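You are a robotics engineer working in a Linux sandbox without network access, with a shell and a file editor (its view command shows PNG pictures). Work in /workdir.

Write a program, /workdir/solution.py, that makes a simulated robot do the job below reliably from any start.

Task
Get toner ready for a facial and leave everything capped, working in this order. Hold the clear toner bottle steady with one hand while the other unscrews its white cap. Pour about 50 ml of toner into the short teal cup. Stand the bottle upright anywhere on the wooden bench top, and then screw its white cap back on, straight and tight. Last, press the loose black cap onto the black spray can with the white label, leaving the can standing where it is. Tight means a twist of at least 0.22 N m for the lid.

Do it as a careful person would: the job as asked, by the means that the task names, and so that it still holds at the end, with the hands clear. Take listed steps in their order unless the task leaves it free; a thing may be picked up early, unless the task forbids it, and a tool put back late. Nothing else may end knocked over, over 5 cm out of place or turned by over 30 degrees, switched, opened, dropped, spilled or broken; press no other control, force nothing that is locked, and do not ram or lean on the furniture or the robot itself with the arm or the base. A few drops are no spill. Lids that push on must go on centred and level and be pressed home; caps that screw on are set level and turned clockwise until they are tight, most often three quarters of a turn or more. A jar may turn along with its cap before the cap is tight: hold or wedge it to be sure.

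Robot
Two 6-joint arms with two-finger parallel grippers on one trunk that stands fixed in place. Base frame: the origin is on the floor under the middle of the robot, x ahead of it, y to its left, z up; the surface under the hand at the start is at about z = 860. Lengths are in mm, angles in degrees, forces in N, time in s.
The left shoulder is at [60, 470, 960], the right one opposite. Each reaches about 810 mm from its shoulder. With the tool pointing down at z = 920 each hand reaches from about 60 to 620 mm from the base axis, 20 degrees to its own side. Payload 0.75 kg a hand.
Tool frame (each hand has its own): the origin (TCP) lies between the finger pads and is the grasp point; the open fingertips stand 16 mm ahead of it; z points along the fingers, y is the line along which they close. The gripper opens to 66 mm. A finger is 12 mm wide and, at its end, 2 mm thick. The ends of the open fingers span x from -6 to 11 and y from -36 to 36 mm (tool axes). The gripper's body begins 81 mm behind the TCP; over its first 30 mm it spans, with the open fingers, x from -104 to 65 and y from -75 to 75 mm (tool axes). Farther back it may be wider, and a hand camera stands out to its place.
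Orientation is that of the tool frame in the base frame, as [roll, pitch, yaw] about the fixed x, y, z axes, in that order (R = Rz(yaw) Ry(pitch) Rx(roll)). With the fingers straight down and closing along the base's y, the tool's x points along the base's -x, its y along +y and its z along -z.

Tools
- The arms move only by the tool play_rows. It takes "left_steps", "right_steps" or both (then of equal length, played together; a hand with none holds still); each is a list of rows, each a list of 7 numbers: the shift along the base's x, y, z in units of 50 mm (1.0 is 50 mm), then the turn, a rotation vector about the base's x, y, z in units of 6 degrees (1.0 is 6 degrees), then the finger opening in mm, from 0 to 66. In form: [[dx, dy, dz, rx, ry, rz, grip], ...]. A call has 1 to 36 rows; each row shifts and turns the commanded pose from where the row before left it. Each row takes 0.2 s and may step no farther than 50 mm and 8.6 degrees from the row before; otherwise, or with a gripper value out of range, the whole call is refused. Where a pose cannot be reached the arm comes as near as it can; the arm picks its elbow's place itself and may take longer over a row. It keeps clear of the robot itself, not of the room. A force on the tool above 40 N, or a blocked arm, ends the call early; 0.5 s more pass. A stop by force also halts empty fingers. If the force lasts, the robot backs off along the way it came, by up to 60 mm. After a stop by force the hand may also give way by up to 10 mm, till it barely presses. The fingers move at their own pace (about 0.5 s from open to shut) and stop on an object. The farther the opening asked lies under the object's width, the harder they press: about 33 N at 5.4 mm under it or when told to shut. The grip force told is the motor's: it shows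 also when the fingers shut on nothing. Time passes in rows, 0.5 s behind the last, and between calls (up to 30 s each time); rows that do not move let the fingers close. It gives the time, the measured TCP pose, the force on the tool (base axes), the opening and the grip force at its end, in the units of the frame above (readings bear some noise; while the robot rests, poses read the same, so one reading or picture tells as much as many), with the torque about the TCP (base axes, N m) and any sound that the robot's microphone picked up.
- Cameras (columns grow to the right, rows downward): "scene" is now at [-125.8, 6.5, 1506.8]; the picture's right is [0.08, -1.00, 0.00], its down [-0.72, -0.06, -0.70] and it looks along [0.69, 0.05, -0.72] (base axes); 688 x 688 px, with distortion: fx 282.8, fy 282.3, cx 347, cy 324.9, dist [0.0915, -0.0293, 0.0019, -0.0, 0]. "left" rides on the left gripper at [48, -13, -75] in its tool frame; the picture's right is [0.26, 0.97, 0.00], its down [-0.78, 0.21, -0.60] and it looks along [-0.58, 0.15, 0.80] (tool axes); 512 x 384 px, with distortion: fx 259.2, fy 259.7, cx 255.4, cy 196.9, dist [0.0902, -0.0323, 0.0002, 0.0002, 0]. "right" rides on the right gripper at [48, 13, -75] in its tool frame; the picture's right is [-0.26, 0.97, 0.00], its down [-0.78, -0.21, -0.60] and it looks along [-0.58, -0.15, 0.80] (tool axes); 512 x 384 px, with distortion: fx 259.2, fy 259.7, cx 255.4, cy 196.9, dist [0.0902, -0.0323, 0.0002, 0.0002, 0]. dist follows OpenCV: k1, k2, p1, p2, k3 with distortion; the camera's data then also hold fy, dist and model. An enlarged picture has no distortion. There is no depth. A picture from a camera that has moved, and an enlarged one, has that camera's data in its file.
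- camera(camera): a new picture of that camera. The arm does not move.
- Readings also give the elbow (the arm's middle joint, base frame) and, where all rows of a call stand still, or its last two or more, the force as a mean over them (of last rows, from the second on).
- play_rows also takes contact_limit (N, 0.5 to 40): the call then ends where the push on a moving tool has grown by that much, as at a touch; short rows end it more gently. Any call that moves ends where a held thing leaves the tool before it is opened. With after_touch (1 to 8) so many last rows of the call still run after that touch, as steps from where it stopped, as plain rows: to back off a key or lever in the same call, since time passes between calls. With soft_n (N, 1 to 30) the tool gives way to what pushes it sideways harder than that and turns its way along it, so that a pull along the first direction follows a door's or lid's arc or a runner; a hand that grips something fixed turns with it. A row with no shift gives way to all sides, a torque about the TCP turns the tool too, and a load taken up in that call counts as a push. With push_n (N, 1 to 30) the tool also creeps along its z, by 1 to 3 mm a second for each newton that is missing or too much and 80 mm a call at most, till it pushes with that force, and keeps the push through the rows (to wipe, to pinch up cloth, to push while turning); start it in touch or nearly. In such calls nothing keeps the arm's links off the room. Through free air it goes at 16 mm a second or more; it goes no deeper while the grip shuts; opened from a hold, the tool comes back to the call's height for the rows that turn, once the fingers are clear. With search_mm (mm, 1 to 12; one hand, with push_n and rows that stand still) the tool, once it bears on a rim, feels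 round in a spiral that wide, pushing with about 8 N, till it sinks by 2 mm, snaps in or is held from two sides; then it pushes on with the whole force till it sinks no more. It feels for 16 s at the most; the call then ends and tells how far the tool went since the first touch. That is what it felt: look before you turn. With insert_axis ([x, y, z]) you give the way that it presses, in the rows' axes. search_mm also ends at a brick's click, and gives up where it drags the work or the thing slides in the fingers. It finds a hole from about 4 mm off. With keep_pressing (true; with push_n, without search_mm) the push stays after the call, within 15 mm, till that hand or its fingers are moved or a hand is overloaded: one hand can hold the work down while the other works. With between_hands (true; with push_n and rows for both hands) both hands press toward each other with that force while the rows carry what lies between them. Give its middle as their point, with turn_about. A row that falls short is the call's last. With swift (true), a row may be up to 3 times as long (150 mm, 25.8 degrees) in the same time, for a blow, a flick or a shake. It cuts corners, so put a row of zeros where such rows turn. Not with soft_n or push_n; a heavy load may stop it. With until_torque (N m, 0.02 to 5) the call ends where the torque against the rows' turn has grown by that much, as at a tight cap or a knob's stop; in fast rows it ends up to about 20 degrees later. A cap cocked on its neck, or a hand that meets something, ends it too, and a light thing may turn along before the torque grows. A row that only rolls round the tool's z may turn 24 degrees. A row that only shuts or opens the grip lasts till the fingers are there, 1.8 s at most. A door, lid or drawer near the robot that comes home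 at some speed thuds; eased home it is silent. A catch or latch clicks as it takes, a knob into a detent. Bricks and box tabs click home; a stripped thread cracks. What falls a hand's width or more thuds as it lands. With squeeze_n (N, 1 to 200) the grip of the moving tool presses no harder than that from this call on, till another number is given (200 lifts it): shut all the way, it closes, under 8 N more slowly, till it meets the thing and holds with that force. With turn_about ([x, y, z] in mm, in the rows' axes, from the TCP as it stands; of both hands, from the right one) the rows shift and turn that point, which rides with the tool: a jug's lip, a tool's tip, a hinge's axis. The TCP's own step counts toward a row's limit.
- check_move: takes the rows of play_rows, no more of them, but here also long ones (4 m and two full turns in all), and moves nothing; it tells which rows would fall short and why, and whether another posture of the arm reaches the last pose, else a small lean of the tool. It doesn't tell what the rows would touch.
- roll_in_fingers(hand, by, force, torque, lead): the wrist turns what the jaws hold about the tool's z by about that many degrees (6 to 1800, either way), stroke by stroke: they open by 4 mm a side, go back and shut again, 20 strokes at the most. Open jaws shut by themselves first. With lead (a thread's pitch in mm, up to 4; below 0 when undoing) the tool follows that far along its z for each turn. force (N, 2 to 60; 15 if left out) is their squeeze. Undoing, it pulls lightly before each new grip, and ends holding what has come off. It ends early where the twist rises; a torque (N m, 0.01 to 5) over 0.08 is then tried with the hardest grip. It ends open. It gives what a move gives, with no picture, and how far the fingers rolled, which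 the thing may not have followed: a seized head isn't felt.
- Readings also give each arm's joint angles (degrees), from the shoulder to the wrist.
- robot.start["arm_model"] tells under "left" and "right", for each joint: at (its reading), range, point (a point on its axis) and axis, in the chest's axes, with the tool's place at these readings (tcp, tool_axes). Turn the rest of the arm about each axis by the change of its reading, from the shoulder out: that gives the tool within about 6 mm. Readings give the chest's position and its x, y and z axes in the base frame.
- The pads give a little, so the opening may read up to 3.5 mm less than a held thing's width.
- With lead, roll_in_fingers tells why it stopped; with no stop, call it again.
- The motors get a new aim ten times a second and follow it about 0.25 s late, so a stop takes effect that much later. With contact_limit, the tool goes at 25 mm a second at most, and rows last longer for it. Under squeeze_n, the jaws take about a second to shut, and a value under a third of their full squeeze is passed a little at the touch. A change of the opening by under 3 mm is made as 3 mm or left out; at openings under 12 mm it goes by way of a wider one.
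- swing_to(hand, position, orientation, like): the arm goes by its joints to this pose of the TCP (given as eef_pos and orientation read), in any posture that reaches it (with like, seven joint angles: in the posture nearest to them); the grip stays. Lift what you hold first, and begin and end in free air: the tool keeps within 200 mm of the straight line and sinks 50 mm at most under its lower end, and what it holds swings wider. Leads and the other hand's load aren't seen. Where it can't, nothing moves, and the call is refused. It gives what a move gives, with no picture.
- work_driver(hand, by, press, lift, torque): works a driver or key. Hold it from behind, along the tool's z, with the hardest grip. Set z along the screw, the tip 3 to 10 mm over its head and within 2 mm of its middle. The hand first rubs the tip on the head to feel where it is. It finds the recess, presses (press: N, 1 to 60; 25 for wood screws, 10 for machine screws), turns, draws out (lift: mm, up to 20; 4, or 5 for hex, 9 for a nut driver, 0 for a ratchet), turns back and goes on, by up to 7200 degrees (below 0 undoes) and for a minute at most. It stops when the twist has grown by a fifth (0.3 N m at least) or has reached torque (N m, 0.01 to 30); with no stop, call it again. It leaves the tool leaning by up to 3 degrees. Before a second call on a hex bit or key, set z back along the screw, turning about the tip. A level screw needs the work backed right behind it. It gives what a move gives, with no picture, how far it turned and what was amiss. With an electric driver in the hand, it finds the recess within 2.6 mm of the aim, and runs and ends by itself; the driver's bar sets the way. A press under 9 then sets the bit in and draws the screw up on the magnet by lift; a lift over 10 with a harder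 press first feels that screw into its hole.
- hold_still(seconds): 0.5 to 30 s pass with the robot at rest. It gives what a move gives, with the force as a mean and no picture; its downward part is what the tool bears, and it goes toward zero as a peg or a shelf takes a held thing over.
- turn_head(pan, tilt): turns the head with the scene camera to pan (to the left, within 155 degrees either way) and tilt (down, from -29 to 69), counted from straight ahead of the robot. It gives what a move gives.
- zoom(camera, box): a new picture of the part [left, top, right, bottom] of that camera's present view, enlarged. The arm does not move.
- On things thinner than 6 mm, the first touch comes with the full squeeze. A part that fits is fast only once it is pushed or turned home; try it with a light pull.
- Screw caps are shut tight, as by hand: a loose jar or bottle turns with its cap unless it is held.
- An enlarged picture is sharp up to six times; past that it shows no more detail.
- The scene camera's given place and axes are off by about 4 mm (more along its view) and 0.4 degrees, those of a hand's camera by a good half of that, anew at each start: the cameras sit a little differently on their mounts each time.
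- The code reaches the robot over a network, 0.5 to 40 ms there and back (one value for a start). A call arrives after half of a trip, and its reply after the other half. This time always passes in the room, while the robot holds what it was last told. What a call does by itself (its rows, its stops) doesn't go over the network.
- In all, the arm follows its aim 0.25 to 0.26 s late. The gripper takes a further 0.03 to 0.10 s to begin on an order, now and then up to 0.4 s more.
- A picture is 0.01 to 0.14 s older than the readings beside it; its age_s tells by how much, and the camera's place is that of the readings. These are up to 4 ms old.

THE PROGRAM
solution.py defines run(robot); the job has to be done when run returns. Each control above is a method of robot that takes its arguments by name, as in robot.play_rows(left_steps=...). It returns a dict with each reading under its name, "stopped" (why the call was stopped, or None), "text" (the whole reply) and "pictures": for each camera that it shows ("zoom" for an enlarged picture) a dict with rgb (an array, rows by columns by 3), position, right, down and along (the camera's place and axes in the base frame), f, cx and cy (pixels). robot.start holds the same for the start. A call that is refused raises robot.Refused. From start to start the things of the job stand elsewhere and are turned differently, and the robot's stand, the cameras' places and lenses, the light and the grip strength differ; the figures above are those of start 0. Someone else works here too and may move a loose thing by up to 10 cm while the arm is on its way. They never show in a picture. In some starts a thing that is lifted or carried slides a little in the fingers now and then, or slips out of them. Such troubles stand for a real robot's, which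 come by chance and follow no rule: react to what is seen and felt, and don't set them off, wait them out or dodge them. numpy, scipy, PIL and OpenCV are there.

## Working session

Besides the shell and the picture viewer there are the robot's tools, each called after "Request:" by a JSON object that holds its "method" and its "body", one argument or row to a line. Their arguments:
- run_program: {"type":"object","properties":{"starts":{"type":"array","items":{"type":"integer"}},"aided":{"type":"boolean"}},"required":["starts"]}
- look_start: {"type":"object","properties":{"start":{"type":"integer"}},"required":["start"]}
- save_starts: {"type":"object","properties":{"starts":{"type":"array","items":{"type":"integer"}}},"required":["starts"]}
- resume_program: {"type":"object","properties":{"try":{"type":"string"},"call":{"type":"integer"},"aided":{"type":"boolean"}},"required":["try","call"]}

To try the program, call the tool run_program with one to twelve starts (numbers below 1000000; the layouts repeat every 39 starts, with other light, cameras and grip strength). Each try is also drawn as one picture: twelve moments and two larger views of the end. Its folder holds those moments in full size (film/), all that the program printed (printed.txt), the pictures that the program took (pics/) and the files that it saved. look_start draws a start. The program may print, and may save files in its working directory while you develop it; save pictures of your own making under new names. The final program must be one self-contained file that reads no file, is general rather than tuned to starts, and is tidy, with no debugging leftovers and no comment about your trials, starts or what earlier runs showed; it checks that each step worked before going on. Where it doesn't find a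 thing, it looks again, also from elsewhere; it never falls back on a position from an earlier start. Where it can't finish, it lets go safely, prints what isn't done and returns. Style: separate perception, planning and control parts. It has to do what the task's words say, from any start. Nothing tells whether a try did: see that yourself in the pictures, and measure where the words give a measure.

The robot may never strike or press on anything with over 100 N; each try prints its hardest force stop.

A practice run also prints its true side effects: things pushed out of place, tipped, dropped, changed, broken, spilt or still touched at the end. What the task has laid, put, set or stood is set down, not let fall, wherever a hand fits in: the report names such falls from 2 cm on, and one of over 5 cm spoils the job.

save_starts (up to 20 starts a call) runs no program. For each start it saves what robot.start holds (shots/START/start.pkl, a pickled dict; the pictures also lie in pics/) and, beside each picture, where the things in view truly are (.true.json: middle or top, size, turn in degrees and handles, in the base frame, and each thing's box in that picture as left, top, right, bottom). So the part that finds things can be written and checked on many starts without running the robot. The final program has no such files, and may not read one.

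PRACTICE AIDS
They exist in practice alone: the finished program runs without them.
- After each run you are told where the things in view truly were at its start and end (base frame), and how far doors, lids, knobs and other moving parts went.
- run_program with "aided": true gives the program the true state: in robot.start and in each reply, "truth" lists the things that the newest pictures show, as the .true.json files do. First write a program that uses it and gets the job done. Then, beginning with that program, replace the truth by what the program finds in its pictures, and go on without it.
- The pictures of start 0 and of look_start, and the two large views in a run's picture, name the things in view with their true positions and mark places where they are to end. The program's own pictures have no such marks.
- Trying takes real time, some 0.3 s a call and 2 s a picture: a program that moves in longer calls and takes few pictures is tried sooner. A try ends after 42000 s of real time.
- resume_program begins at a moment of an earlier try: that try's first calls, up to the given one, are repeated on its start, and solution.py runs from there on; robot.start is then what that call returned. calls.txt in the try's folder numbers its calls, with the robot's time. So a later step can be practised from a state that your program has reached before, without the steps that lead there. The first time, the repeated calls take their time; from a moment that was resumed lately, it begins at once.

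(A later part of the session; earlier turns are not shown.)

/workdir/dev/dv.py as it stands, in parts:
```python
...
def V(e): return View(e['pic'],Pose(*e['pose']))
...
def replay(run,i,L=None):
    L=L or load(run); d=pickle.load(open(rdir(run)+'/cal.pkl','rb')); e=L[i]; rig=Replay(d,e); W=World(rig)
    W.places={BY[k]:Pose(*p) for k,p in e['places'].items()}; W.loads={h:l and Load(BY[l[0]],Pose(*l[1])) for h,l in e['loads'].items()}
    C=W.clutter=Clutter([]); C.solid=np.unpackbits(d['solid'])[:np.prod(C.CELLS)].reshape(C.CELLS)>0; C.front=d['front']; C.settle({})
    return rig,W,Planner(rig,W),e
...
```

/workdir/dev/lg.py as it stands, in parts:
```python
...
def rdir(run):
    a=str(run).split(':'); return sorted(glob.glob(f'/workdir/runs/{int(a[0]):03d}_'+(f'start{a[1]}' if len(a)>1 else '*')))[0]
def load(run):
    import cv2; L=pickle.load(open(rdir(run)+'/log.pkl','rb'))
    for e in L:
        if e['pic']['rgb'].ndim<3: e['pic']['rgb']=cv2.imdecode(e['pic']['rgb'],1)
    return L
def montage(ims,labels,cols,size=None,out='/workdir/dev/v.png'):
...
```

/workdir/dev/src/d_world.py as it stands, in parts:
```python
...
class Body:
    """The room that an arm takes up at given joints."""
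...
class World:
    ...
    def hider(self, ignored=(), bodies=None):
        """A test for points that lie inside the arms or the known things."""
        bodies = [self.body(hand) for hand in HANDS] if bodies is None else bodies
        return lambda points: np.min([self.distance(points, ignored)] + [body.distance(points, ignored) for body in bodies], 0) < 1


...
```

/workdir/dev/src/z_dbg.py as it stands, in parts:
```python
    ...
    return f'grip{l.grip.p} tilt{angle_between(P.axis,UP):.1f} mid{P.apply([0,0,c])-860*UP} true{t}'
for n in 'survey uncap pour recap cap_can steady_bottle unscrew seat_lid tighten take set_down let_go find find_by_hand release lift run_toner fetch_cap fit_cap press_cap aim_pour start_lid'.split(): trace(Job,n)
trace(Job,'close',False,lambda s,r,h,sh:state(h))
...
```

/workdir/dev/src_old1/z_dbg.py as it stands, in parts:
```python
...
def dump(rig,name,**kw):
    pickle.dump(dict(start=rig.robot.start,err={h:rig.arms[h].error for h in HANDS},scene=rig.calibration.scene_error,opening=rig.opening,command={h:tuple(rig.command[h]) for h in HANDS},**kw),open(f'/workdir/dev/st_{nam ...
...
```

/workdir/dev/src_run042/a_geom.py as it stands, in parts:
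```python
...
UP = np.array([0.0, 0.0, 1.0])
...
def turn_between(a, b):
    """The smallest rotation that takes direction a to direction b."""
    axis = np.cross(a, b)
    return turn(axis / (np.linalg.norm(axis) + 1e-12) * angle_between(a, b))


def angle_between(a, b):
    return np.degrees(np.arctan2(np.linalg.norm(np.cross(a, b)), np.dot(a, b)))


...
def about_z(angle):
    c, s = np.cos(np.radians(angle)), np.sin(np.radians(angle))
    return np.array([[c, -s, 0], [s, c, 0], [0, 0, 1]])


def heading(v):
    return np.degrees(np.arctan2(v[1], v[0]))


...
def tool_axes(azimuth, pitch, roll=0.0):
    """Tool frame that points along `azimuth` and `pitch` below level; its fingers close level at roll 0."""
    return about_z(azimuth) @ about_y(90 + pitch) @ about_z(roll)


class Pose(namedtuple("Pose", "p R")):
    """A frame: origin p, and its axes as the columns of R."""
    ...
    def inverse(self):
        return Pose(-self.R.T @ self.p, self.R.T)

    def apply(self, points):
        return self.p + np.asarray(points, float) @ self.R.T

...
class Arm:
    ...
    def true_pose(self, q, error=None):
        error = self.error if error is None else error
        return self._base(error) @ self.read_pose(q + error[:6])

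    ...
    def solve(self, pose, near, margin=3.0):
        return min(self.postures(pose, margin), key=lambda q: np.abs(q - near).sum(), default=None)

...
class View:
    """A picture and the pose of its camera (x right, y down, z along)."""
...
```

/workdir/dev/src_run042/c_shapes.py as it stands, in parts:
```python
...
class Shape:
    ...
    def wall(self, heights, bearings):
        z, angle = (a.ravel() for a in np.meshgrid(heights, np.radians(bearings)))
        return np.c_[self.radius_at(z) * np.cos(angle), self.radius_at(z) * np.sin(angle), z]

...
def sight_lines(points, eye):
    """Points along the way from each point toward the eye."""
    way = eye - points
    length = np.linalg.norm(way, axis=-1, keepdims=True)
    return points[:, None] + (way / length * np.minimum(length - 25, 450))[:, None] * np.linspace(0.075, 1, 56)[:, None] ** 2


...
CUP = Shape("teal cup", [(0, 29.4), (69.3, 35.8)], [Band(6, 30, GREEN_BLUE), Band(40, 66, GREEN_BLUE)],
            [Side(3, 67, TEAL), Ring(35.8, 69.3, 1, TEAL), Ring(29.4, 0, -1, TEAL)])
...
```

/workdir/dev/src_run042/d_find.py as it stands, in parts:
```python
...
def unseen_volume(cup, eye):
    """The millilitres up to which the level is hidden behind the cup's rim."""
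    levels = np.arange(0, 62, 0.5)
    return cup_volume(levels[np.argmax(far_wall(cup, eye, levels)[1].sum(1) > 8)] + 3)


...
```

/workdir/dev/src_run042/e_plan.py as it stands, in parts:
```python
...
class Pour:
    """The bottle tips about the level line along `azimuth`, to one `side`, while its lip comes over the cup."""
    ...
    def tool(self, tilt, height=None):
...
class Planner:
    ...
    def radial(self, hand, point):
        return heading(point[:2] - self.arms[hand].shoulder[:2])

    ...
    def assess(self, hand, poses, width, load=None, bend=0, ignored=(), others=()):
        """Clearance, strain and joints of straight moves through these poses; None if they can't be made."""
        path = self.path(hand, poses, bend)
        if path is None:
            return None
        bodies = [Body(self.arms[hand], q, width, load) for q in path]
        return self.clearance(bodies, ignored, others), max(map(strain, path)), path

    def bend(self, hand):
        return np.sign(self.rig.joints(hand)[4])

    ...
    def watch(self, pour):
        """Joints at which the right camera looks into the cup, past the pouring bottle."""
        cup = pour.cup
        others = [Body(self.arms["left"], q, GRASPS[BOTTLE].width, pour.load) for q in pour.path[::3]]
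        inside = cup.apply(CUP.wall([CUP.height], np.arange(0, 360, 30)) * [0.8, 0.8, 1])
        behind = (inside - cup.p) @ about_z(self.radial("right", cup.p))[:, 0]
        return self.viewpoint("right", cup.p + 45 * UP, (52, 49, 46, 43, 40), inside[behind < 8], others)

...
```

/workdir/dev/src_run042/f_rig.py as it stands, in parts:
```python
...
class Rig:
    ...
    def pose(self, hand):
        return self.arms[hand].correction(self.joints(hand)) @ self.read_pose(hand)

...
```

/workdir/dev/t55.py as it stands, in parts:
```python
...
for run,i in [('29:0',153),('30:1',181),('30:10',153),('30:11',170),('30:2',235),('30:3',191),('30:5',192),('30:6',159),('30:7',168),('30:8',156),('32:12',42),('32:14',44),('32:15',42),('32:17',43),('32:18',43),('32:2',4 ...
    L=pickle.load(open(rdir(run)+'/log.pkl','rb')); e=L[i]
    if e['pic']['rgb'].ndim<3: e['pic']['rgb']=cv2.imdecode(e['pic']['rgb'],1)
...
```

```bash
cd /workdir/dev; python3 lg.py 42:24 5 300 65 100 150 160 162 163 164 170 180 187 195 202 204 207 209 210; grep -E "measure|level" ../runs/042_start24/dbg.txt | paste - - | sed 's/  */ /g' | awk '{printf "%s:%s/%s/%s ", $5,$2,$4,$10} END{print ""}' | sed 's/tilt//g' | cut -c1-2200
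```

```text
L66:24.9/0.01/0.4 L67:27.2/0.01/0.4 L70:24.2/0.01/57.6 L71:21.4/0.01/58.0 L72:25.6/0.01/58.5 L73:35.5/0.00/58.5 L74:25.5/0.00/59.0 L75:22.1/0.00/59.0 L76:24.3/0.01/59.4 L77:23.5/0.02/59.6 L78:28.1/0.01/60.0 L79:23.5/0.00/60.5 L80:24.6/0.01/61.0 L81:25.6/0.00/61.0 L82:21.5/0.01/61.1 L83:20.8/0.00/61.5 L84:27.0/0.00/61.9 L85:0.0/0.00/62.0 L86:20.3/0.01/62.5 L87:21.9/0.01/62.7 L88:24.1/0.01/62.9 L89:0.0/0.00/63.0 L90:33.8/0.00/63.6 L91:20.4/0.02/63.8 L92:26.6/0.01/64.1 L93:0.0/0.00/64.6 L94:22.2/0.01/65.0 L95:26.6/0.01/65.3 L96:21.6/0.01/65.5 L97:23.3/0.01/65.9 L98:22.0/0.01/66.0 L99:28.8/0.00/66.4 L100:25.3/0.01/66.7 L101:33.7/0.00/66.8 L102:23.2/0.01/67.4 L103:24.6/0.01/67.9 L104:24.1/0.02/68.0 L105:28.4/0.00/68.4 L106:27.8/0.01/68.4 L107:27.6/0.00/68.8 L108:22.9/0.00/68.9 L109:22.9/0.00/69.4 L110:28.0/0.01/70.1 L111:23.4/0.01/70.2 L112:20.3/0.00/70.2 L113:21.3/0.00/70.6 L114:0.0/0.00/70.9 L115:20.9/0.01/71.3 L116:34.9/0.01/71.3 L117:26.4/0.01/71.8 L118:20.4/0.01/72.2 L119:25.6/0.01/72.4 L120:44.9/0.00/72.8 L121:23.2/0.01/73.1 L122:25.1/0.01/73.4 L123:33.0/0.01/73.8 L124:45.5/0.01/73.8 L125:23.2/0.01/74.1 L126:26.0/0.01/74.6 L127:0.0/0.00/74.8 L128:31.6/0.01/74.9 L129:24.1/0.01/75.6 L130:24.7/0.01/75.8 L131:20.7/0.00/76.1 L132:24.6/0.01/76.1 L133:20.6/0.01/76.5 L134:24.7/0.01/76.8 L135:26.9/0.01/77.3 L136:29.6/0.01/77.4 L137:0.0/0.00/77.8 L138:24.1/0.01/78.1 L139:24.1/0.01/78.5 L140:24.5/0.01/79.1 L141:0.0/0.00/79.1 L142:0.0/0.00/79.3 L143:24.4/0.01/79.5 L144:22.0/0.01/79.9 L145:0.0/0.00/80.1 L146:22.4/0.01/80.8 L147:22.6/0.01/80.8 L148:24.5/0.01/81.1 L149:0.0/0.00/81.7 L150:23.9/0.00/81.7 L151:21.1/0.01/82.0 L152:22.2/0.01/82.4 L153:22.7/0.06/82.9 L154:22.7/0.04/83.3 L155:22.8/0.29/83.2 L156:22.9/0.38/83.2 L157:23.0/0.22/83.7 L158:23.1/0.30/84.2 L159:23.2/0.37/84.4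 L160:21.2/0.16/84.5 L161:23.0/0.32/84.9 L162:22.5/0.14/85.4 L163:23.5/0.51/85.9 L164:23.1/0.26/0.3 L165:23.1/0.24/0.3 L168:21.8/0.06/80.5 L169:21.4/0.05/81.0 L170:21.2/0.20/81.0 L171:24.1/0.06/81.5 L172:29.7/0.06/81.8 L173:28.9/0.06/82.4 L174:21.7/0.15/82.4 L175:24.0/0.16/82.9 L176:23.9/0.13/82.9 L177:23.1/0.06/83.5 L178:21.2/0.06/83.8 L179:21.5/0.08/84.1 L180:32.3/0.07/84.5 L181:21.2/0.11/84.9 L182:2
```

View /workdir/dev/v.png

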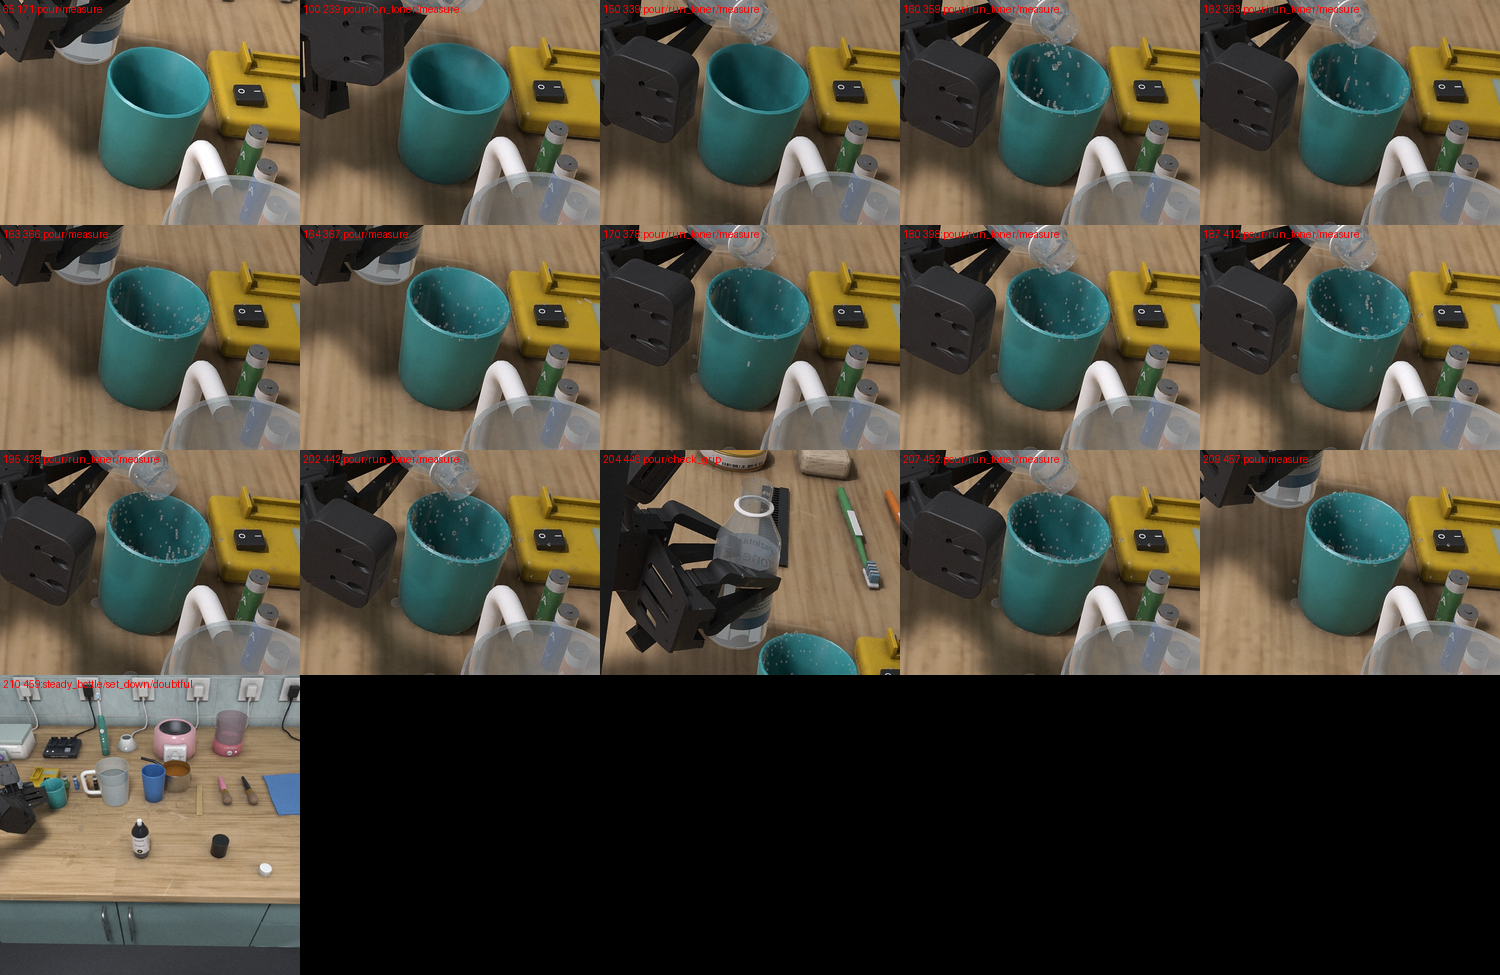

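```bash
cd /workdir/dev; python3 - <<'E'
from dv import *
L=load('42:24'); ims=[]
for i in (162,163,201,203,208,209):
    im=L[i]['pic']['rgb']; print(im.shape); ims.append(cv2.resize(im[50:230,160:380],None,fx=2.3,fy=2.3,interpolation=cv2.INTER_CUBIC))
montage(ims,[162,163,201,203,208,209],3)
e=L[209]; v=V(e); print(v.pose.p, np.degrees(np.arctan2(v.pose.p[2]-905,np.hypot(*(v.pose.p-e['places']['teal cup'][0])[:2]))), unseen_volume(Pose(*e['places']['teal cup']),v.pose.p))
print([t for t in e['truth'] if t['name'] in('mixing cup','toner bottle')])
E
ls ../runs/042_start24; cat ../runs/042_start24/printed.txt
```

```text
(384, 512, 3)
(384, 512, 3)
(384, 512, 3)
(384, 512, 3)
(384, 512, 3)
(384, 512, 3)
[ 495.24 -152.85 1323.98] 39.87550880375895 45.186843113747166
[{'name': 'toner bottle', 'centre': [583.0, 418.0, 955.0], 'size': [50.0, 50.0, 138.0], 'yaw': 153.0, 'tilt': 2, 'foot_top_z': [885.0, 1025.0]}, {'name': 'mixing cup', 'centre': [627.0, 331.0, 895.0], 'size': [72.0, 68.0, 70.0], 'yaw': -73.0, 'tilt': 0, 'foot_top_z': [860.0, 930.0]}]
cal.pkl
calls.txt
dbg.txt
film
film.png
log.pkl
pics
printed.txt
solution.py
Done: about 57 ml of toner are in the cup, and bottle and can are capped.
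```

View /workdir/dev/v.png

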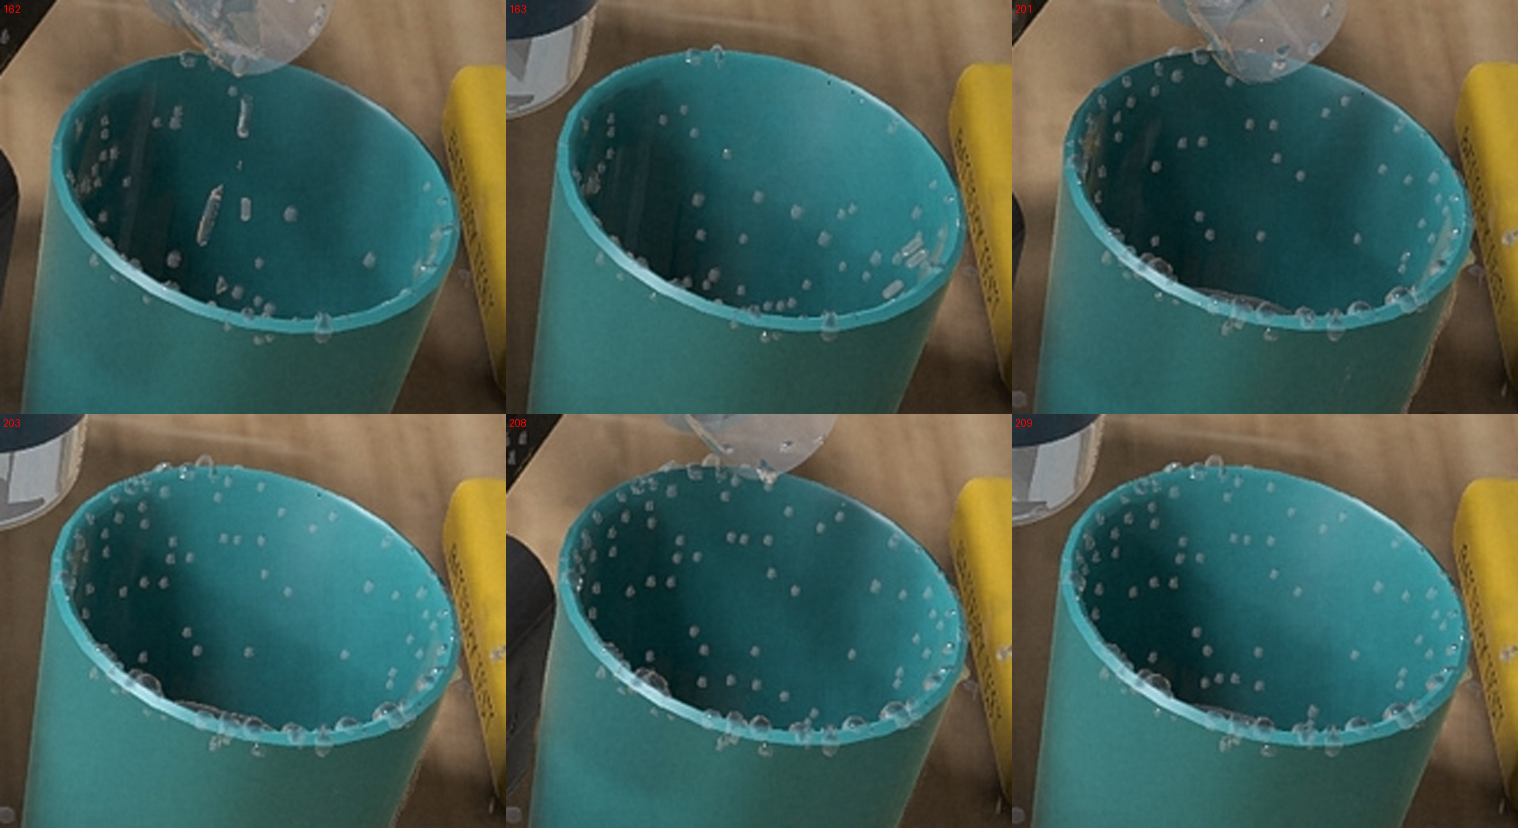

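```bash
cd /workdir/dev; cat > t56.py <<'E'
from dv import *
import json,re
# cup distance per layout; collect measure pictures
rows=[]
for f in glob.glob('/workdir/shots/*/'):
    s=int(f.split('/')[-2]); j=glob.glob(f+'**/*scene*.true.json',recursive=True)
    if not j: continue
    T=json.load(open(j[0])); T=T if isinstance(T,list) else T.get('things') or list(T.values())[0]
    c=[t for t in T if t['name']=='mixing cup']
    if c: rows.append((round(np.hypot(c[0]['centre'][0]-60,c[0]['centre'][1]+470)),s,c[0]['centre'][:2]))
print(len(rows),sorted(rows)[::-1][:14],sorted(rows)[:3])
M={}
for d in sorted(glob.glob('/workdir/runs/04[12]_*')+glob.glob('/workdir/runs/03[34]_*')):
    run=d.split('/')[-1].replace('_start',':'); L=pickle.load(open(d+'/log.pkl','rb'))
    E=[(i,e) for i,e in enumerate(L) if e['tag'].endswith('measure')]
    if not E: continue
    e=E[-1][1]; cup=Pose(*e['places']['teal cup']); p=e['pose'][0]
    print(run,'D',round(np.hypot(cup.p[0]-60,cup.p[1]+470)),'el',round(np.degrees(np.arctan2(p[2]-905,np.hypot(*(p-cup.p)[:2])))),'dist',round(np.linalg.norm(p-cup.p)),'unseen',round(unseen_volume(cup,p)),'n',len(E),e['q']['right'].round())
    out=[]
    for i,e in E:
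        im=cv2.imdecode(e['pic']['rgb'],1); pic=dict(e['pic'],rgb=im); v=View(pic,Pose(*e['pose']))
        out.append(dict(i=i,pic=e['pic'],pose=e['pose'],cup=e['places']['teal cup'],t=e['t'],tilt=angle_between((Pose(*e['tool']['left'])@Pose(*e['loads']['left'][1])).axis,UP)))
    M[run]=out
pickle.dump(M,open('meas.pkl','wb'))
E
python3 t56.py | cut -c1-900
```

```text
39 [(1050, 26, [548.0, 460.0]), (1035, 31, [520.0, 457.0]), (1035, 6, [602.0, 412.0]), (1023, 9, [604.0, 396.0]), (1022, 30, [459.0, 471.0]), (1017, 32, [523.0, 435.0]), (1009, 3, [545.0, 415.0]), (995, 19, [464.0, 439.0]), (989, 13, [488.0, 422.0]), (981, 24, [627.0, 331.0]), (980, 28, [519.0, 396.0]), (978, 29, [557.0, 372.0]), (966, 12, [351.0, 451.0]), (962, 20, [535.0, 366.0])] [(706, 25, [338.0, 179.0]), (759, 33, [423.0, 197.0]), (792, 16, [416.0, 238.0])]
034:1 D 964 el 46 dist 610 unseen 15 n 63 [ 57.  17.  60.  26.  29. 128.]
034:11 D 959 el 46 dist 601 unseen 18 n 59 [ 58.  16.  61.  28.  30. 127.]
034:12 D 969 el 46 dist 609 unseen 16 n 64 [ 69.  19.  57.  25.  29. 128.]
034:2 D 960 el 46 dist 610 unseen 16 n 52 [ 66.  16.  62.  27.  27. 124.]
034:3 D 1008 el 43 dist 688 unseen 31 n 50 [  48.   23.   48.   -3.   18. -163.]
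034:4 D 829 el 52 dist 374 unseen 0 n 50 [ 61.  28.  60.   7.  39. 144.]
034:5 D 848 el 52 dist 452 unseen 0 n 57 [ 65.  22.  57.  13.  49. 146.]
034:6 D 1041 el 43 dist 688 unseen 31 n 56 [ 55.  18.  54.  22.  31. 130.]
034:7 D 935 el 49 dist 606 unseen 0 n 61 [ 64.  18.  55.  24.  35. 130.]
034:8 D 922 el 49 dist 532 unseen 0 n 52 [ 54.  22.  58.  29.  30. 125.]
034:9 D 1023 el 43 dist 687 unseen 31 n 43 [ 53.  16.  57.  29.  30. 128.]
041:10 D 814 el 52 dist 372 unseen 0 n 60 [ 61.  25.  66.   8.  37. 144.]
041:13 D 988 el 46 dist 607 unseen 15 n 52 [ 59.  23.  50.  29.  30. 136.]
041:15 D 913 el 49 dist 529 unseen 0 n 55 [ 63.  20.  62.  35.  24. 127.]
041:16 D 790 el 52 dist 293 unseen 0 n 53 [ 61.  31.  66.  12.  30. 142.]
041:17 D 878 el 52 dist 533 unseen 0 n 51 [ 63.  18.  60.  22.  34. 130.]
041:18 D 930 el 43 dist 605 unseen 32 n 53 [ 42.  26.  58. 102.  58.  63.]
041:19 D 996 el 46 dist 689 unseen 16 n 60 [ 63.  16.  50.  18.  36. 136.]
041:20 D 961 el 46 dist 601 unseen 18 n 55 [ 58.  17.  62.  25.  26. 127.]
041:22 D 860 el 52 dist 458 unseen 0 n 3 [ 66.  22.  63.  31.  26. 122.]
041:23 D 957 el 40 dist 606 unseen 45 n 38 [ 30.  29.  58. 104.  59.  58.]
042:14 D 871 el 52 dist 452 unseen 0 n 61 [ 55.  25.  61.  32.  26. 129.]
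042:19 D 996 el 46 dist 690 unseen 16 n 61 [ 63.  16.  50.  17.  37. 137.]
042:21 D 926 el 49 dist 529 unseen 1 n 59 [ 69.  22.  59.  31.  29. 131.]
042:22 D 866 el 52 dist 453 unseen 0 n 56 [ 65.  25.  62.  34.  25. 118.]
042:23 D 957 el 40 dist 604 unseen 45 n 117 [ 30.  30.  58. 104.  59.  59.]
042:24 D 980 el 40 dist 683 unseen 45 n 139 [25. 27. 53. 98. 59. 71.]
042:25 D 705 el 52 dist 291 unseen 0 n 53 [57. 29. 58. 25. 60. 42.]
042:26 D 1053 el 43 dist 685 unseen 31 n 56 [ 57.  21.  49.  28.  33. 134.]
042:27 D 831 el 52 dist 371 unseen 0 n 51 [ 65.  28.  59.  10.  39. 139.]
042:28 D 982 el 46 dist 608 unseen 16 n 52 [ 57.  22.  53.  28.  31. 128.]
042:29 D 981 el 46 dist 600 unseen 18 n 52 [ 56.  22.  54.  25.  31. 126.]
042:30 D 1027 el 43 dist 688 unseen 31 n 49 [ 63.  15.  58.  25.  31. 132.]
```

```bash
cd /workdir/dev; sed -n 1,296p src/a_geom.py | grep -n "class Arm" ; sed -n '/^class Arm/,/^class View/p' src/a_geom.py
```

```text
141:class Arm:
class Arm:
    """Kinematics of one arm. `error` holds what calibration finds: joint zeros, base, camera mount."""

    JOINTS = [0, 1, 3, 4, 5, 6]
    COMPLIANCE = np.array([0.2, 0.24, 0.12, 0.42, 0.42, 0.42])  # degrees per N m
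    ERROR_SPREAD = np.r_[1.5, 1.0, 1.0, 3.0, 3.0, 3.0, [1.5] * 3, [0.4] * 3, [2.3] * 3, [0.25] * 3]

    def __init__(self, start, hand):
        model = start["arm_model"][hand]
        points = np.array(model["point"])[self.JOINTS]
        at = np.array(model["at"])[self.JOINTS]
        upper = points[2] - points[1]
        self.hand = hand
        self.side = 1.0 if hand == "left" else -1.0
        self.sign = np.array([-self.side, 1, 1, -self.side, 1, -self.side])
        self.limits = np.array(model["range"])[self.JOINTS]
        self.shoulder = np.array(start["chest position"]) + points[1] @ np.array(start["chest axes"])
        self.upper = np.linalg.norm(upper)
        self.fore = np.linalg.norm(points[4] - points[2])
        self.tool = np.linalg.norm(np.array(model["tcp"]) - points[4])
        outward = about_z(self.sign[0] * at[0])[:, 0]
        self.crank = np.degrees(np.arctan2(upper @ outward, upper[2])) - at[1]
        self.error = np.zeros(18)

    def chain(self, q):
        """Tool pose, elbow and wrist of an arm without errors."""
        q = q * self.sign
        swivel = about_z(q[0])
        forearm = swivel @ about_y(q[1] + q[2])
        elbow = self.shoulder + self.upper * (swivel @ about_y(q[1] + self.crank))[:, 2]
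        wrist = elbow + self.fore * forearm[:, 2]
        axes = forearm @ about_z(q[3]) @ about_y(q[4]) @ about_z(q[5])
        return Pose(wrist + self.tool * axes[:, 2], axes), elbow, wrist

    def read_pose(self, q):
        return self.chain(q)[0]

    def unread(self, read_pose, near):
        """The joints, close to `near`, that are read as this pose."""
        return least_squares(lambda q: np.r_[self.read_pose(q).step_to(read_pose) * [1, 1, 1, 5, 5, 5], 0.1 * (q - near)],
                             near, max_nfev=4).x

    def _base(self, error):
        motion = small_motion(error[6:12])
        return Pose(motion.p + self.shoulder - motion.R @ self.shoulder, motion.R)

    def true_pose(self, q, error=None):
        error = self.error if error is None else error
        return self._base(error) @ self.read_pose(q + error[:6])

    def correction(self, q, error=None):
        """The motion that takes the tool from where it is read to where it truly is."""
        return self.true_pose(q, error) @ self.read_pose(q).inverse()

    def camera_pose(self, q, given, error=None):
        error = self.error if error is None else error
        return self.correction(q, error) @ given @ small_motion(error[12:])

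    def drag(self, q):
        """By how much a joint's command leads it, against friction and weight, as it turns down and up."""
        pose, elbow, wrist = self.chain(q)
        outward = about_z(self.sign[0] * q[0])[:, 0]
        load = outward @ (0.0083 * (elbow - self.shoulder) + 0.011 * (wrist - self.shoulder) + 0.62 * pose.axis)
        droop = 0.62 * np.cross(UP, pose.axis) @ (pose.R @ about_z(-self.sign[5] * q[5]))[:, 1]
        low = [-0.15, -0.5 - 0.28 * load, -0.75, -0.12, -0.1 - 0.7 * max(droop, 0), -0.08]
        high = [0.12, 0.25 - 0.085 * load, -0.03, 0.12, 0.05 - 0.4 * droop, 0.08]
        return np.array(low), np.array(high)

    def give(self, q, force):
        """By how much more the commands must lead the joints for the tool to exert a force."""
        pose = self.read_pose(q)
        levers = np.array([self.read_pose(q + 0.01 * joint).p - pose.p for joint in np.eye(6)]) / np.radians(0.01)
        return self.COMPLIANCE * (levers @ force) / 1000

    def postures(self, pose, margin=3.0):
        """All joint readings at which the tool truly has this pose."""
        pose = self._base(self.error).inverse() @ pose
        wrist = pose.p - self.tool * pose.axis - self.shoulder
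        reach = np.linalg.norm(wrist)
        if not 120 < reach < self.upper + self.fore - 3:
            return []
        rise = np.degrees(np.arctan2(np.hypot(wrist[0], wrist[1]), wrist[2]))
        at_shoulder = np.degrees(np.arccos((self.upper ** 2 + reach ** 2 - self.fore ** 2) / (2 * self.upper * reach)))
        at_wrist = np.degrees(np.arccos((self.fore ** 2 + reach ** 2 - self.upper ** 2) / (2 * self.fore * reach)))
        swivel, lift = heading(wrist), rise - at_shoulder - self.crank
        m = (about_z(swivel) @ about_y(rise + at_wrist)).T @ pose.R
        bend = np.degrees(np.arccos(np.clip(m[2, 2], -1, 1)))
        options = []
        for s in (1, -1):
            q = np.array([swivel, lift, rise + at_wrist - lift, heading(s * m[:2, 2]), s * bend,
                          heading([-s * m[2, 0], s * m[2, 1]])]) * self.sign - self.error[:6]
            if np.all(q > self.limits[:, 0] + margin) and np.all(q < self.limits[:, 1] - margin):
                options.append(q)
        return options

    def solve(self, pose, near, margin=3.0):
        return min(self.postures(pose, margin), key=lambda q: np.abs(q - near).sum(), default=None)

    def trace(self, poses, start, jump=30.0, margin=3.0):
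        """Joint readings along a path, or None where it leaves the reach or the posture."""
        path = [start]
        for pose in poses:
            q = self.solve(pose, path[-1], margin)
            if q is None or np.abs(q - path[-1]).max() > jump:
                return None
            path.append(q)
        return path[1:]


class View:
```

```bash
cd /workdir/dev; cat t48.py | cut -c1-250; cat > t57.py <<'E'
from dv import *
import sys,time
for run in sys.argv[1:]:
    L=pickle.load(open(rdir(run)+'/log.pkl','rb')); i=[i for i,e in enumerate(L) if 'aim_pour' in e['tag']][0]
    rig,W,pl,e=replay(run,i,L); load,cup,bend=W.loads['left'],W.places[CUP],pl.bend('left')
    print(run,cup.p,'radials',pl.radial('left',cup.p),pl.radial('right',cup.p))
    for side in (1,-1):
      for aside in range(-90,91,10):
        for extra in (0,20,45):
            plan=Pour(load,cup,pl.radial('left',cup.p)+aside,side,extra)
            v=pl.assess('left',[plan.tool(t) for t in Pour.TILTS],47.5,load,bend,(CUP,))
            if v and v[0]>=6:
                plan.path=v[2]; t=time.time(); q=pl.watch(plan); el=None
                if q is not None:
                    lens=rig.lens('right'); c=(rig.arms['right'].true_pose(q)@rig.pose('right').inverse()@lens.pose).p
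                    el=round(np.degrees(np.arctan2(c[2]-905,np.hypot(*(c-cup.p)[:2])))),round(heading(cup.p-c)-pl.radial('right',cup.p))
                print('  ',side,aside,extra,'clear %.0f strain %.0f'%v[:2],el,'%.1fs'%(time.time()-t))
                if v[0]>25: break
E
python3 t57.py 42:24 42:23 41:18 | head -70
```

```text
from dv import *
import sys,time
for run,i in eval(sys.argv[1]):
    rig,W,pl,e=replay(run,i); load_,cup,bend=W.loads['left'],W.places[CUP],pl.bend('left')
    print(run,i,'cup',cup.p,'grip',load_.grip.p,'radial',pl.radial('left',cup.p))
    for side in (1,-1):
        for aside in range(-90,91,10):
            row=[]
            for extra in (0,20,45):
                plan=Pour(load_,cup,pl.radial('left',cup.p)+aside,side,extra)
                v=pl.assess('left',[plan.tool(t) for t in Pour.TILTS],GRASPS[BOTTLE].width,load_,bend,(CUP,))
                if v:
                    plan.path=v[2]; w=''
                    if v[0]>6 and not any('W' in r for r in row):
                        t=time.time(); w='W' if pl.watch(plan) is not None else 'x'; w+='%.0fs'%(time.time()-t)
                    row.append('e%d c%.0f s%.0f %s'%(extra,v[0],v[1],w))
            if row: print(' side',side,'aside',aside,' | '.join(row))
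42:24 [622.57 332.11 860.  ] radials -13.772180047699283 54.95554661179796
   1 30 0 clear 15 strain 0 (40, 20) 0.6s
   1 40 0 clear 21 strain 3 (40, 20) 0.6s
   1 40 20 clear 13 strain 4 (40, 20) 0.6s
   1 40 45 clear 9 strain 6 (40, 20) 0.6s
   1 50 0 clear 20 strain 6 None 0.6s
   1 50 20 clear 20 strain 7 None 0.6s
   1 50 45 clear 19 strain 9 None 0.6s
   -1 -50 0 clear 12 strain 6 (40, 20) 0.6s
   -1 -50 20 clear 10 strain 7 (40, 0) 0.7s
   -1 -40 0 clear 26 strain 3 None 0.6s
   -1 -30 0 clear 28 strain 0 None 0.6s
   -1 -20 0 clear 17 strain 0 None 0.6s
   -1 -20 20 clear 19 strain 0 None 0.6s
   -1 -20 45 clear 18 strain 0 None 0.6s
42:23 [573.55 337.74 860.  ] radials -14.434791860203521 57.560693079887336
   1 -40 45 clear 13 strain 0 (46, 0) 0.2s
   1 -30 45 clear 14 strain 0 (46, 0) 0.2s
   1 -20 45 clear 16 strain 0 (46, 0) 0.2s
   1 -10 45 clear 20 strain 0 (46, 0) 0.2s
   1 0 45 clear 23 strain 0 (46, 0) 0.2s
   1 10 0 clear 7 strain 0 (46, 0) 0.2s
   1 10 20 clear 13 strain 0 (46, 0) 0.2s
   1 10 45 clear 27 strain 0 (46, 0) 0.2s
   1 20 0 clear 16 strain 0 (46, 0) 0.3s
   1 20 20 clear 24 strain 0 (46, 0) 0.2s
   1 20 45 clear 30 strain 0 (46, 0) 0.2s
   1 30 0 clear 20 strain 0 (46, 0) 0.9s
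   1 30 20 clear 29 strain 0 (46, 0) 0.9s
   1 40 0 clear 25 strain 0 (40, 20) 0.8s
   1 40 20 clear 35 strain 2 (40, 20) 0.8s
   1 50 0 clear 28 strain 3 None 0.7s
   1 60 0 clear 14 strain 6 None 0.8s
   1 60 20 clear 14 strain 7 None 0.7s
   1 60 45 clear 20 strain 9 None 0.7s
   -1 -70 0 clear 20 strain 7 (46, 0) 0.6s
   -1 -70 20 clear 30 strain 8 (43, 0) 0.3s
   -1 -60 0 clear 24 strain 5 (46, 0) 0.9s
   -1 -60 20 clear 37 strain 6 (43, 0) 0.7s
   -1 -50 0 clear 28 strain 2 (40, 20) 0.8s
   -1 -40 0 clear 28 strain 0 None 0.7s
   -1 -30 0 clear 28 strain 0 None 0.8s
   -1 -20 0 clear 28 strain 0 None 0.7s
   -1 -10 20 clear 7 strain 0 None 0.7s
41:18 [361.84 409.67 860.  ] radials -11.281866218509496 71.05752067960023
   1 -70 0 clear 15 strain 0 (49, 0) 0.2s
   1 -70 20 clear 25 strain 0 (49, 0) 0.2s
   1 -70 45 clear 43 strain 0 (49, 0) 0.2s
   1 -60 0 clear 18 strain 0 (49, 0) 0.2s
   1 -60 20 clear 27 strain 0 (49, 0) 0.2s
   1 -50 0 clear 19 strain 0 (49, 0) 0.2s
   1 -50 20 clear 31 strain 0 (49, 0) 0.2s
   1 -40 0 clear 20 strain 0 (49, 0) 0.2s
   1 -40 20 clear 31 strain 0 (49, 0) 0.2s
   1 -30 0 clear 20 strain 0 (49, 0) 0.2s
   1 -30 20 clear 27 strain 0 (49, 0) 0.2s
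   1 -20 0 clear 16 strain 0 (49, 0) 0.2s
   1 -20 20 clear 24 strain 0 (49, 0) 0.2s
   1 -20 45 clear 36 strain 0 (49, 0) 0.2s
   1 -10 0 clear 13 strain 0 (49, 0) 0.2s
   1 -10 20 clear 22 strain 0 (49, 0) 0.2s
   1 -10 45 clear 39 strain 0 (49, 0) 0.2s
   1 0 20 clear 25 strain 0 (49, 0) 0.2s
   1 0 45 clear 41 strain 0 (49, 0) 0.2s
   1 40 45 clear 56 strain 0 (52, 0) 0.9s
   1 50 0 clear 24 strain 0 (43, 20) 0.9s
   1 50 20 clear 44 strain 0 (43, 20) 0.9s
   -1 -50 0 clear 28 strain 0 (43, 0) 1.2s
   -1 -40 45 clear 63 strain 0 (49, 0) 1.0s
   -1 0 20 clear 48 strain 0 None 1.0s
```

```bash
cd /workdir/dev; cat > t58.py <<'E'
from dv import *
import sys,time
run=sys.argv[1]
L=pickle.load(open(rdir(run)+'/log.pkl','rb')); i=[i for i,e in enumerate(L) if 'aim_pour' in e['tag']][0]
rig,W,pl,e=replay(run,i,L); load,cup,bend=W.loads['left'],W.places[CUP],pl.bend('left')
arm,lens=rig.arms['right'],rig.lens('right'); mount=rig.pose('right').inverse()@lens.pose
rays=lens.rays([(lens.centre[0],row) for row in (90,190,270,330)])@lens.pose.R
target=cup.p+45*UP
inside=cup.apply(CUP.wall([CUP.height],np.arange(0,360,30))*[.8,.8,1]); pts=inside[(inside-cup.p)@about_z(pl.radial('right',cup.p))[:,0]<8]
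plans=[]
for side,aside in eval(sys.argv[2]):
    plan=Pour(load,cup,pl.radial('left',cup.p)+aside,side,0); v=pl.assess('left',[plan.tool(t) for t in Pour.TILTS],47.5,load,bend,(CUP,)); plans.append([Body(rig.arms['left'],q,47.5,load) for q in v[2][::3]])
for aside in range(-30,31,5):
    found=None
    for el in np.arange(52,35,-1):
        for d in range(380,781,20):
            for k,ray in enumerate(rays):
                for spin in (-150,-110,-60,0,60,110,150,180):
                    sight=tool_axes(pl.radial('right',target)+aside,el,spin); cam=Pose(target-d*sight[:,2],sight@turn_between(mount.R@ray,UP)@mount.R)
                    if np.linalg.norm(cam.p-arm.shoulder)>730: continue
                    q=arm.solve(cam@mount.inverse(),np.zeros(6),margin=8)
                    if q is not None and abs(q[4])>14 and q[2]>46: found=(el,d,k,spin,q,cam.p); break
                if found: break
            if found: break
        if found: break
    if found: print(aside,found[:4],found[4].round(),'R',round(np.linalg.norm(found[5]-arm.shoulder)),'unseen',round(unseen_volume(cup,found[5])),'seen',[round(1-W.hider((CUP,),o)(sight_lines(pts,found[5])).any(1).mean(),2) for o in plans])
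E
python3 t58.py 42:24 "[(1,30),(1,40),(-1,-50),(-1,-40)]"
```

```text
-30 (np.int64(40), 620, 2, 110) [ 77.  29.  46. 147. -23. -19.] R 705 unseen 45 seen [np.float64(0.0), np.float64(0.0), np.float64(0.0), np.float64(0.0)]
-25 (np.int64(43), 660, 3, 110) [ 71.  24.  47.  22.  14. 110.] R 701 unseen 31 seen [np.float64(0.0), np.float64(0.0), np.float64(0.43), np.float64(0.0)]
-20 (np.int64(45), 580, 2, 150) [ 72.  31.  46. 104. -27.  49.] R 706 unseen 21 seen [np.float64(0.43), np.float64(0.0), np.float64(0.43), np.float64(0.0)]
-15 (np.int64(47), 600, 2, 150) [ 67.  26.  47. 128. -21.  27.] R 707 unseen 12 seen [np.float64(0.43), np.float64(0.0), np.float64(0.43), np.float64(0.29)]
-10 (np.int64(48), 580, 2, 150) [ 61.  27.  47. 161. -15.  -4.] R 709 unseen 6 seen [np.float64(0.57), np.float64(0.29), np.float64(0.57), np.float64(0.43)]
-5 (np.int64(49), 720, 3, 150) [ 57.  15.  47.  26.  14. 134.] R 707 unseen 1 seen [np.float64(0.57), np.float64(0.43), np.float64(0.57), np.float64(0.43)]
0 (np.int64(49), 620, 3, 180) [ 59.  26.  46. 104. -19.  69.] R 706 unseen 1 seen [np.float64(0.71), np.float64(0.43), np.float64(0.57), np.float64(0.43)]
5 (np.int64(49), 700, 3, 180) [ 52.  17.  48. 153. -15.  23.] R 706 unseen 1 seen [np.float64(0.86), np.float64(0.57), np.float64(0.57), np.float64(0.43)]
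10 (np.int64(48), 620, 2, 180) [ 47.  22.  49.  23.  15. 156.] R 704 unseen 7 seen [np.float64(1.0), np.float64(0.57), np.float64(0.57), np.float64(0.57)]
15 (np.int64(47), 600, 2, 180) [ 42.  27.  47.  55.  18. 126.] R 707 unseen 12 seen [np.float64(1.0), np.float64(0.86), np.float64(0.57), np.float64(0.57)]
20 (np.int64(45), 600, 2, -150) [  43.   26.   46.   -7.   17. -155.] R 704 unseen 21 seen [np.float64(1.0), np.float64(1.0), np.float64(0.71), np.float64(0.57)]
25 (np.int64(43), 580, 2, -150) [  39.   30.   46. -152.  -17.   -9.] R 709 unseen 31 seen [np.float64(1.0), np.float64(1.0), np.float64(0.71), np.float64(0.57)]
30 (np.int64(41), 660, 3, -150) [  30.   29.   46. -105.  -17.  -51.] R 711 unseen 40 seen [np.float64(1.0), np.float64(1.0), np.float64(0.71), np.float64(0.71)]
```

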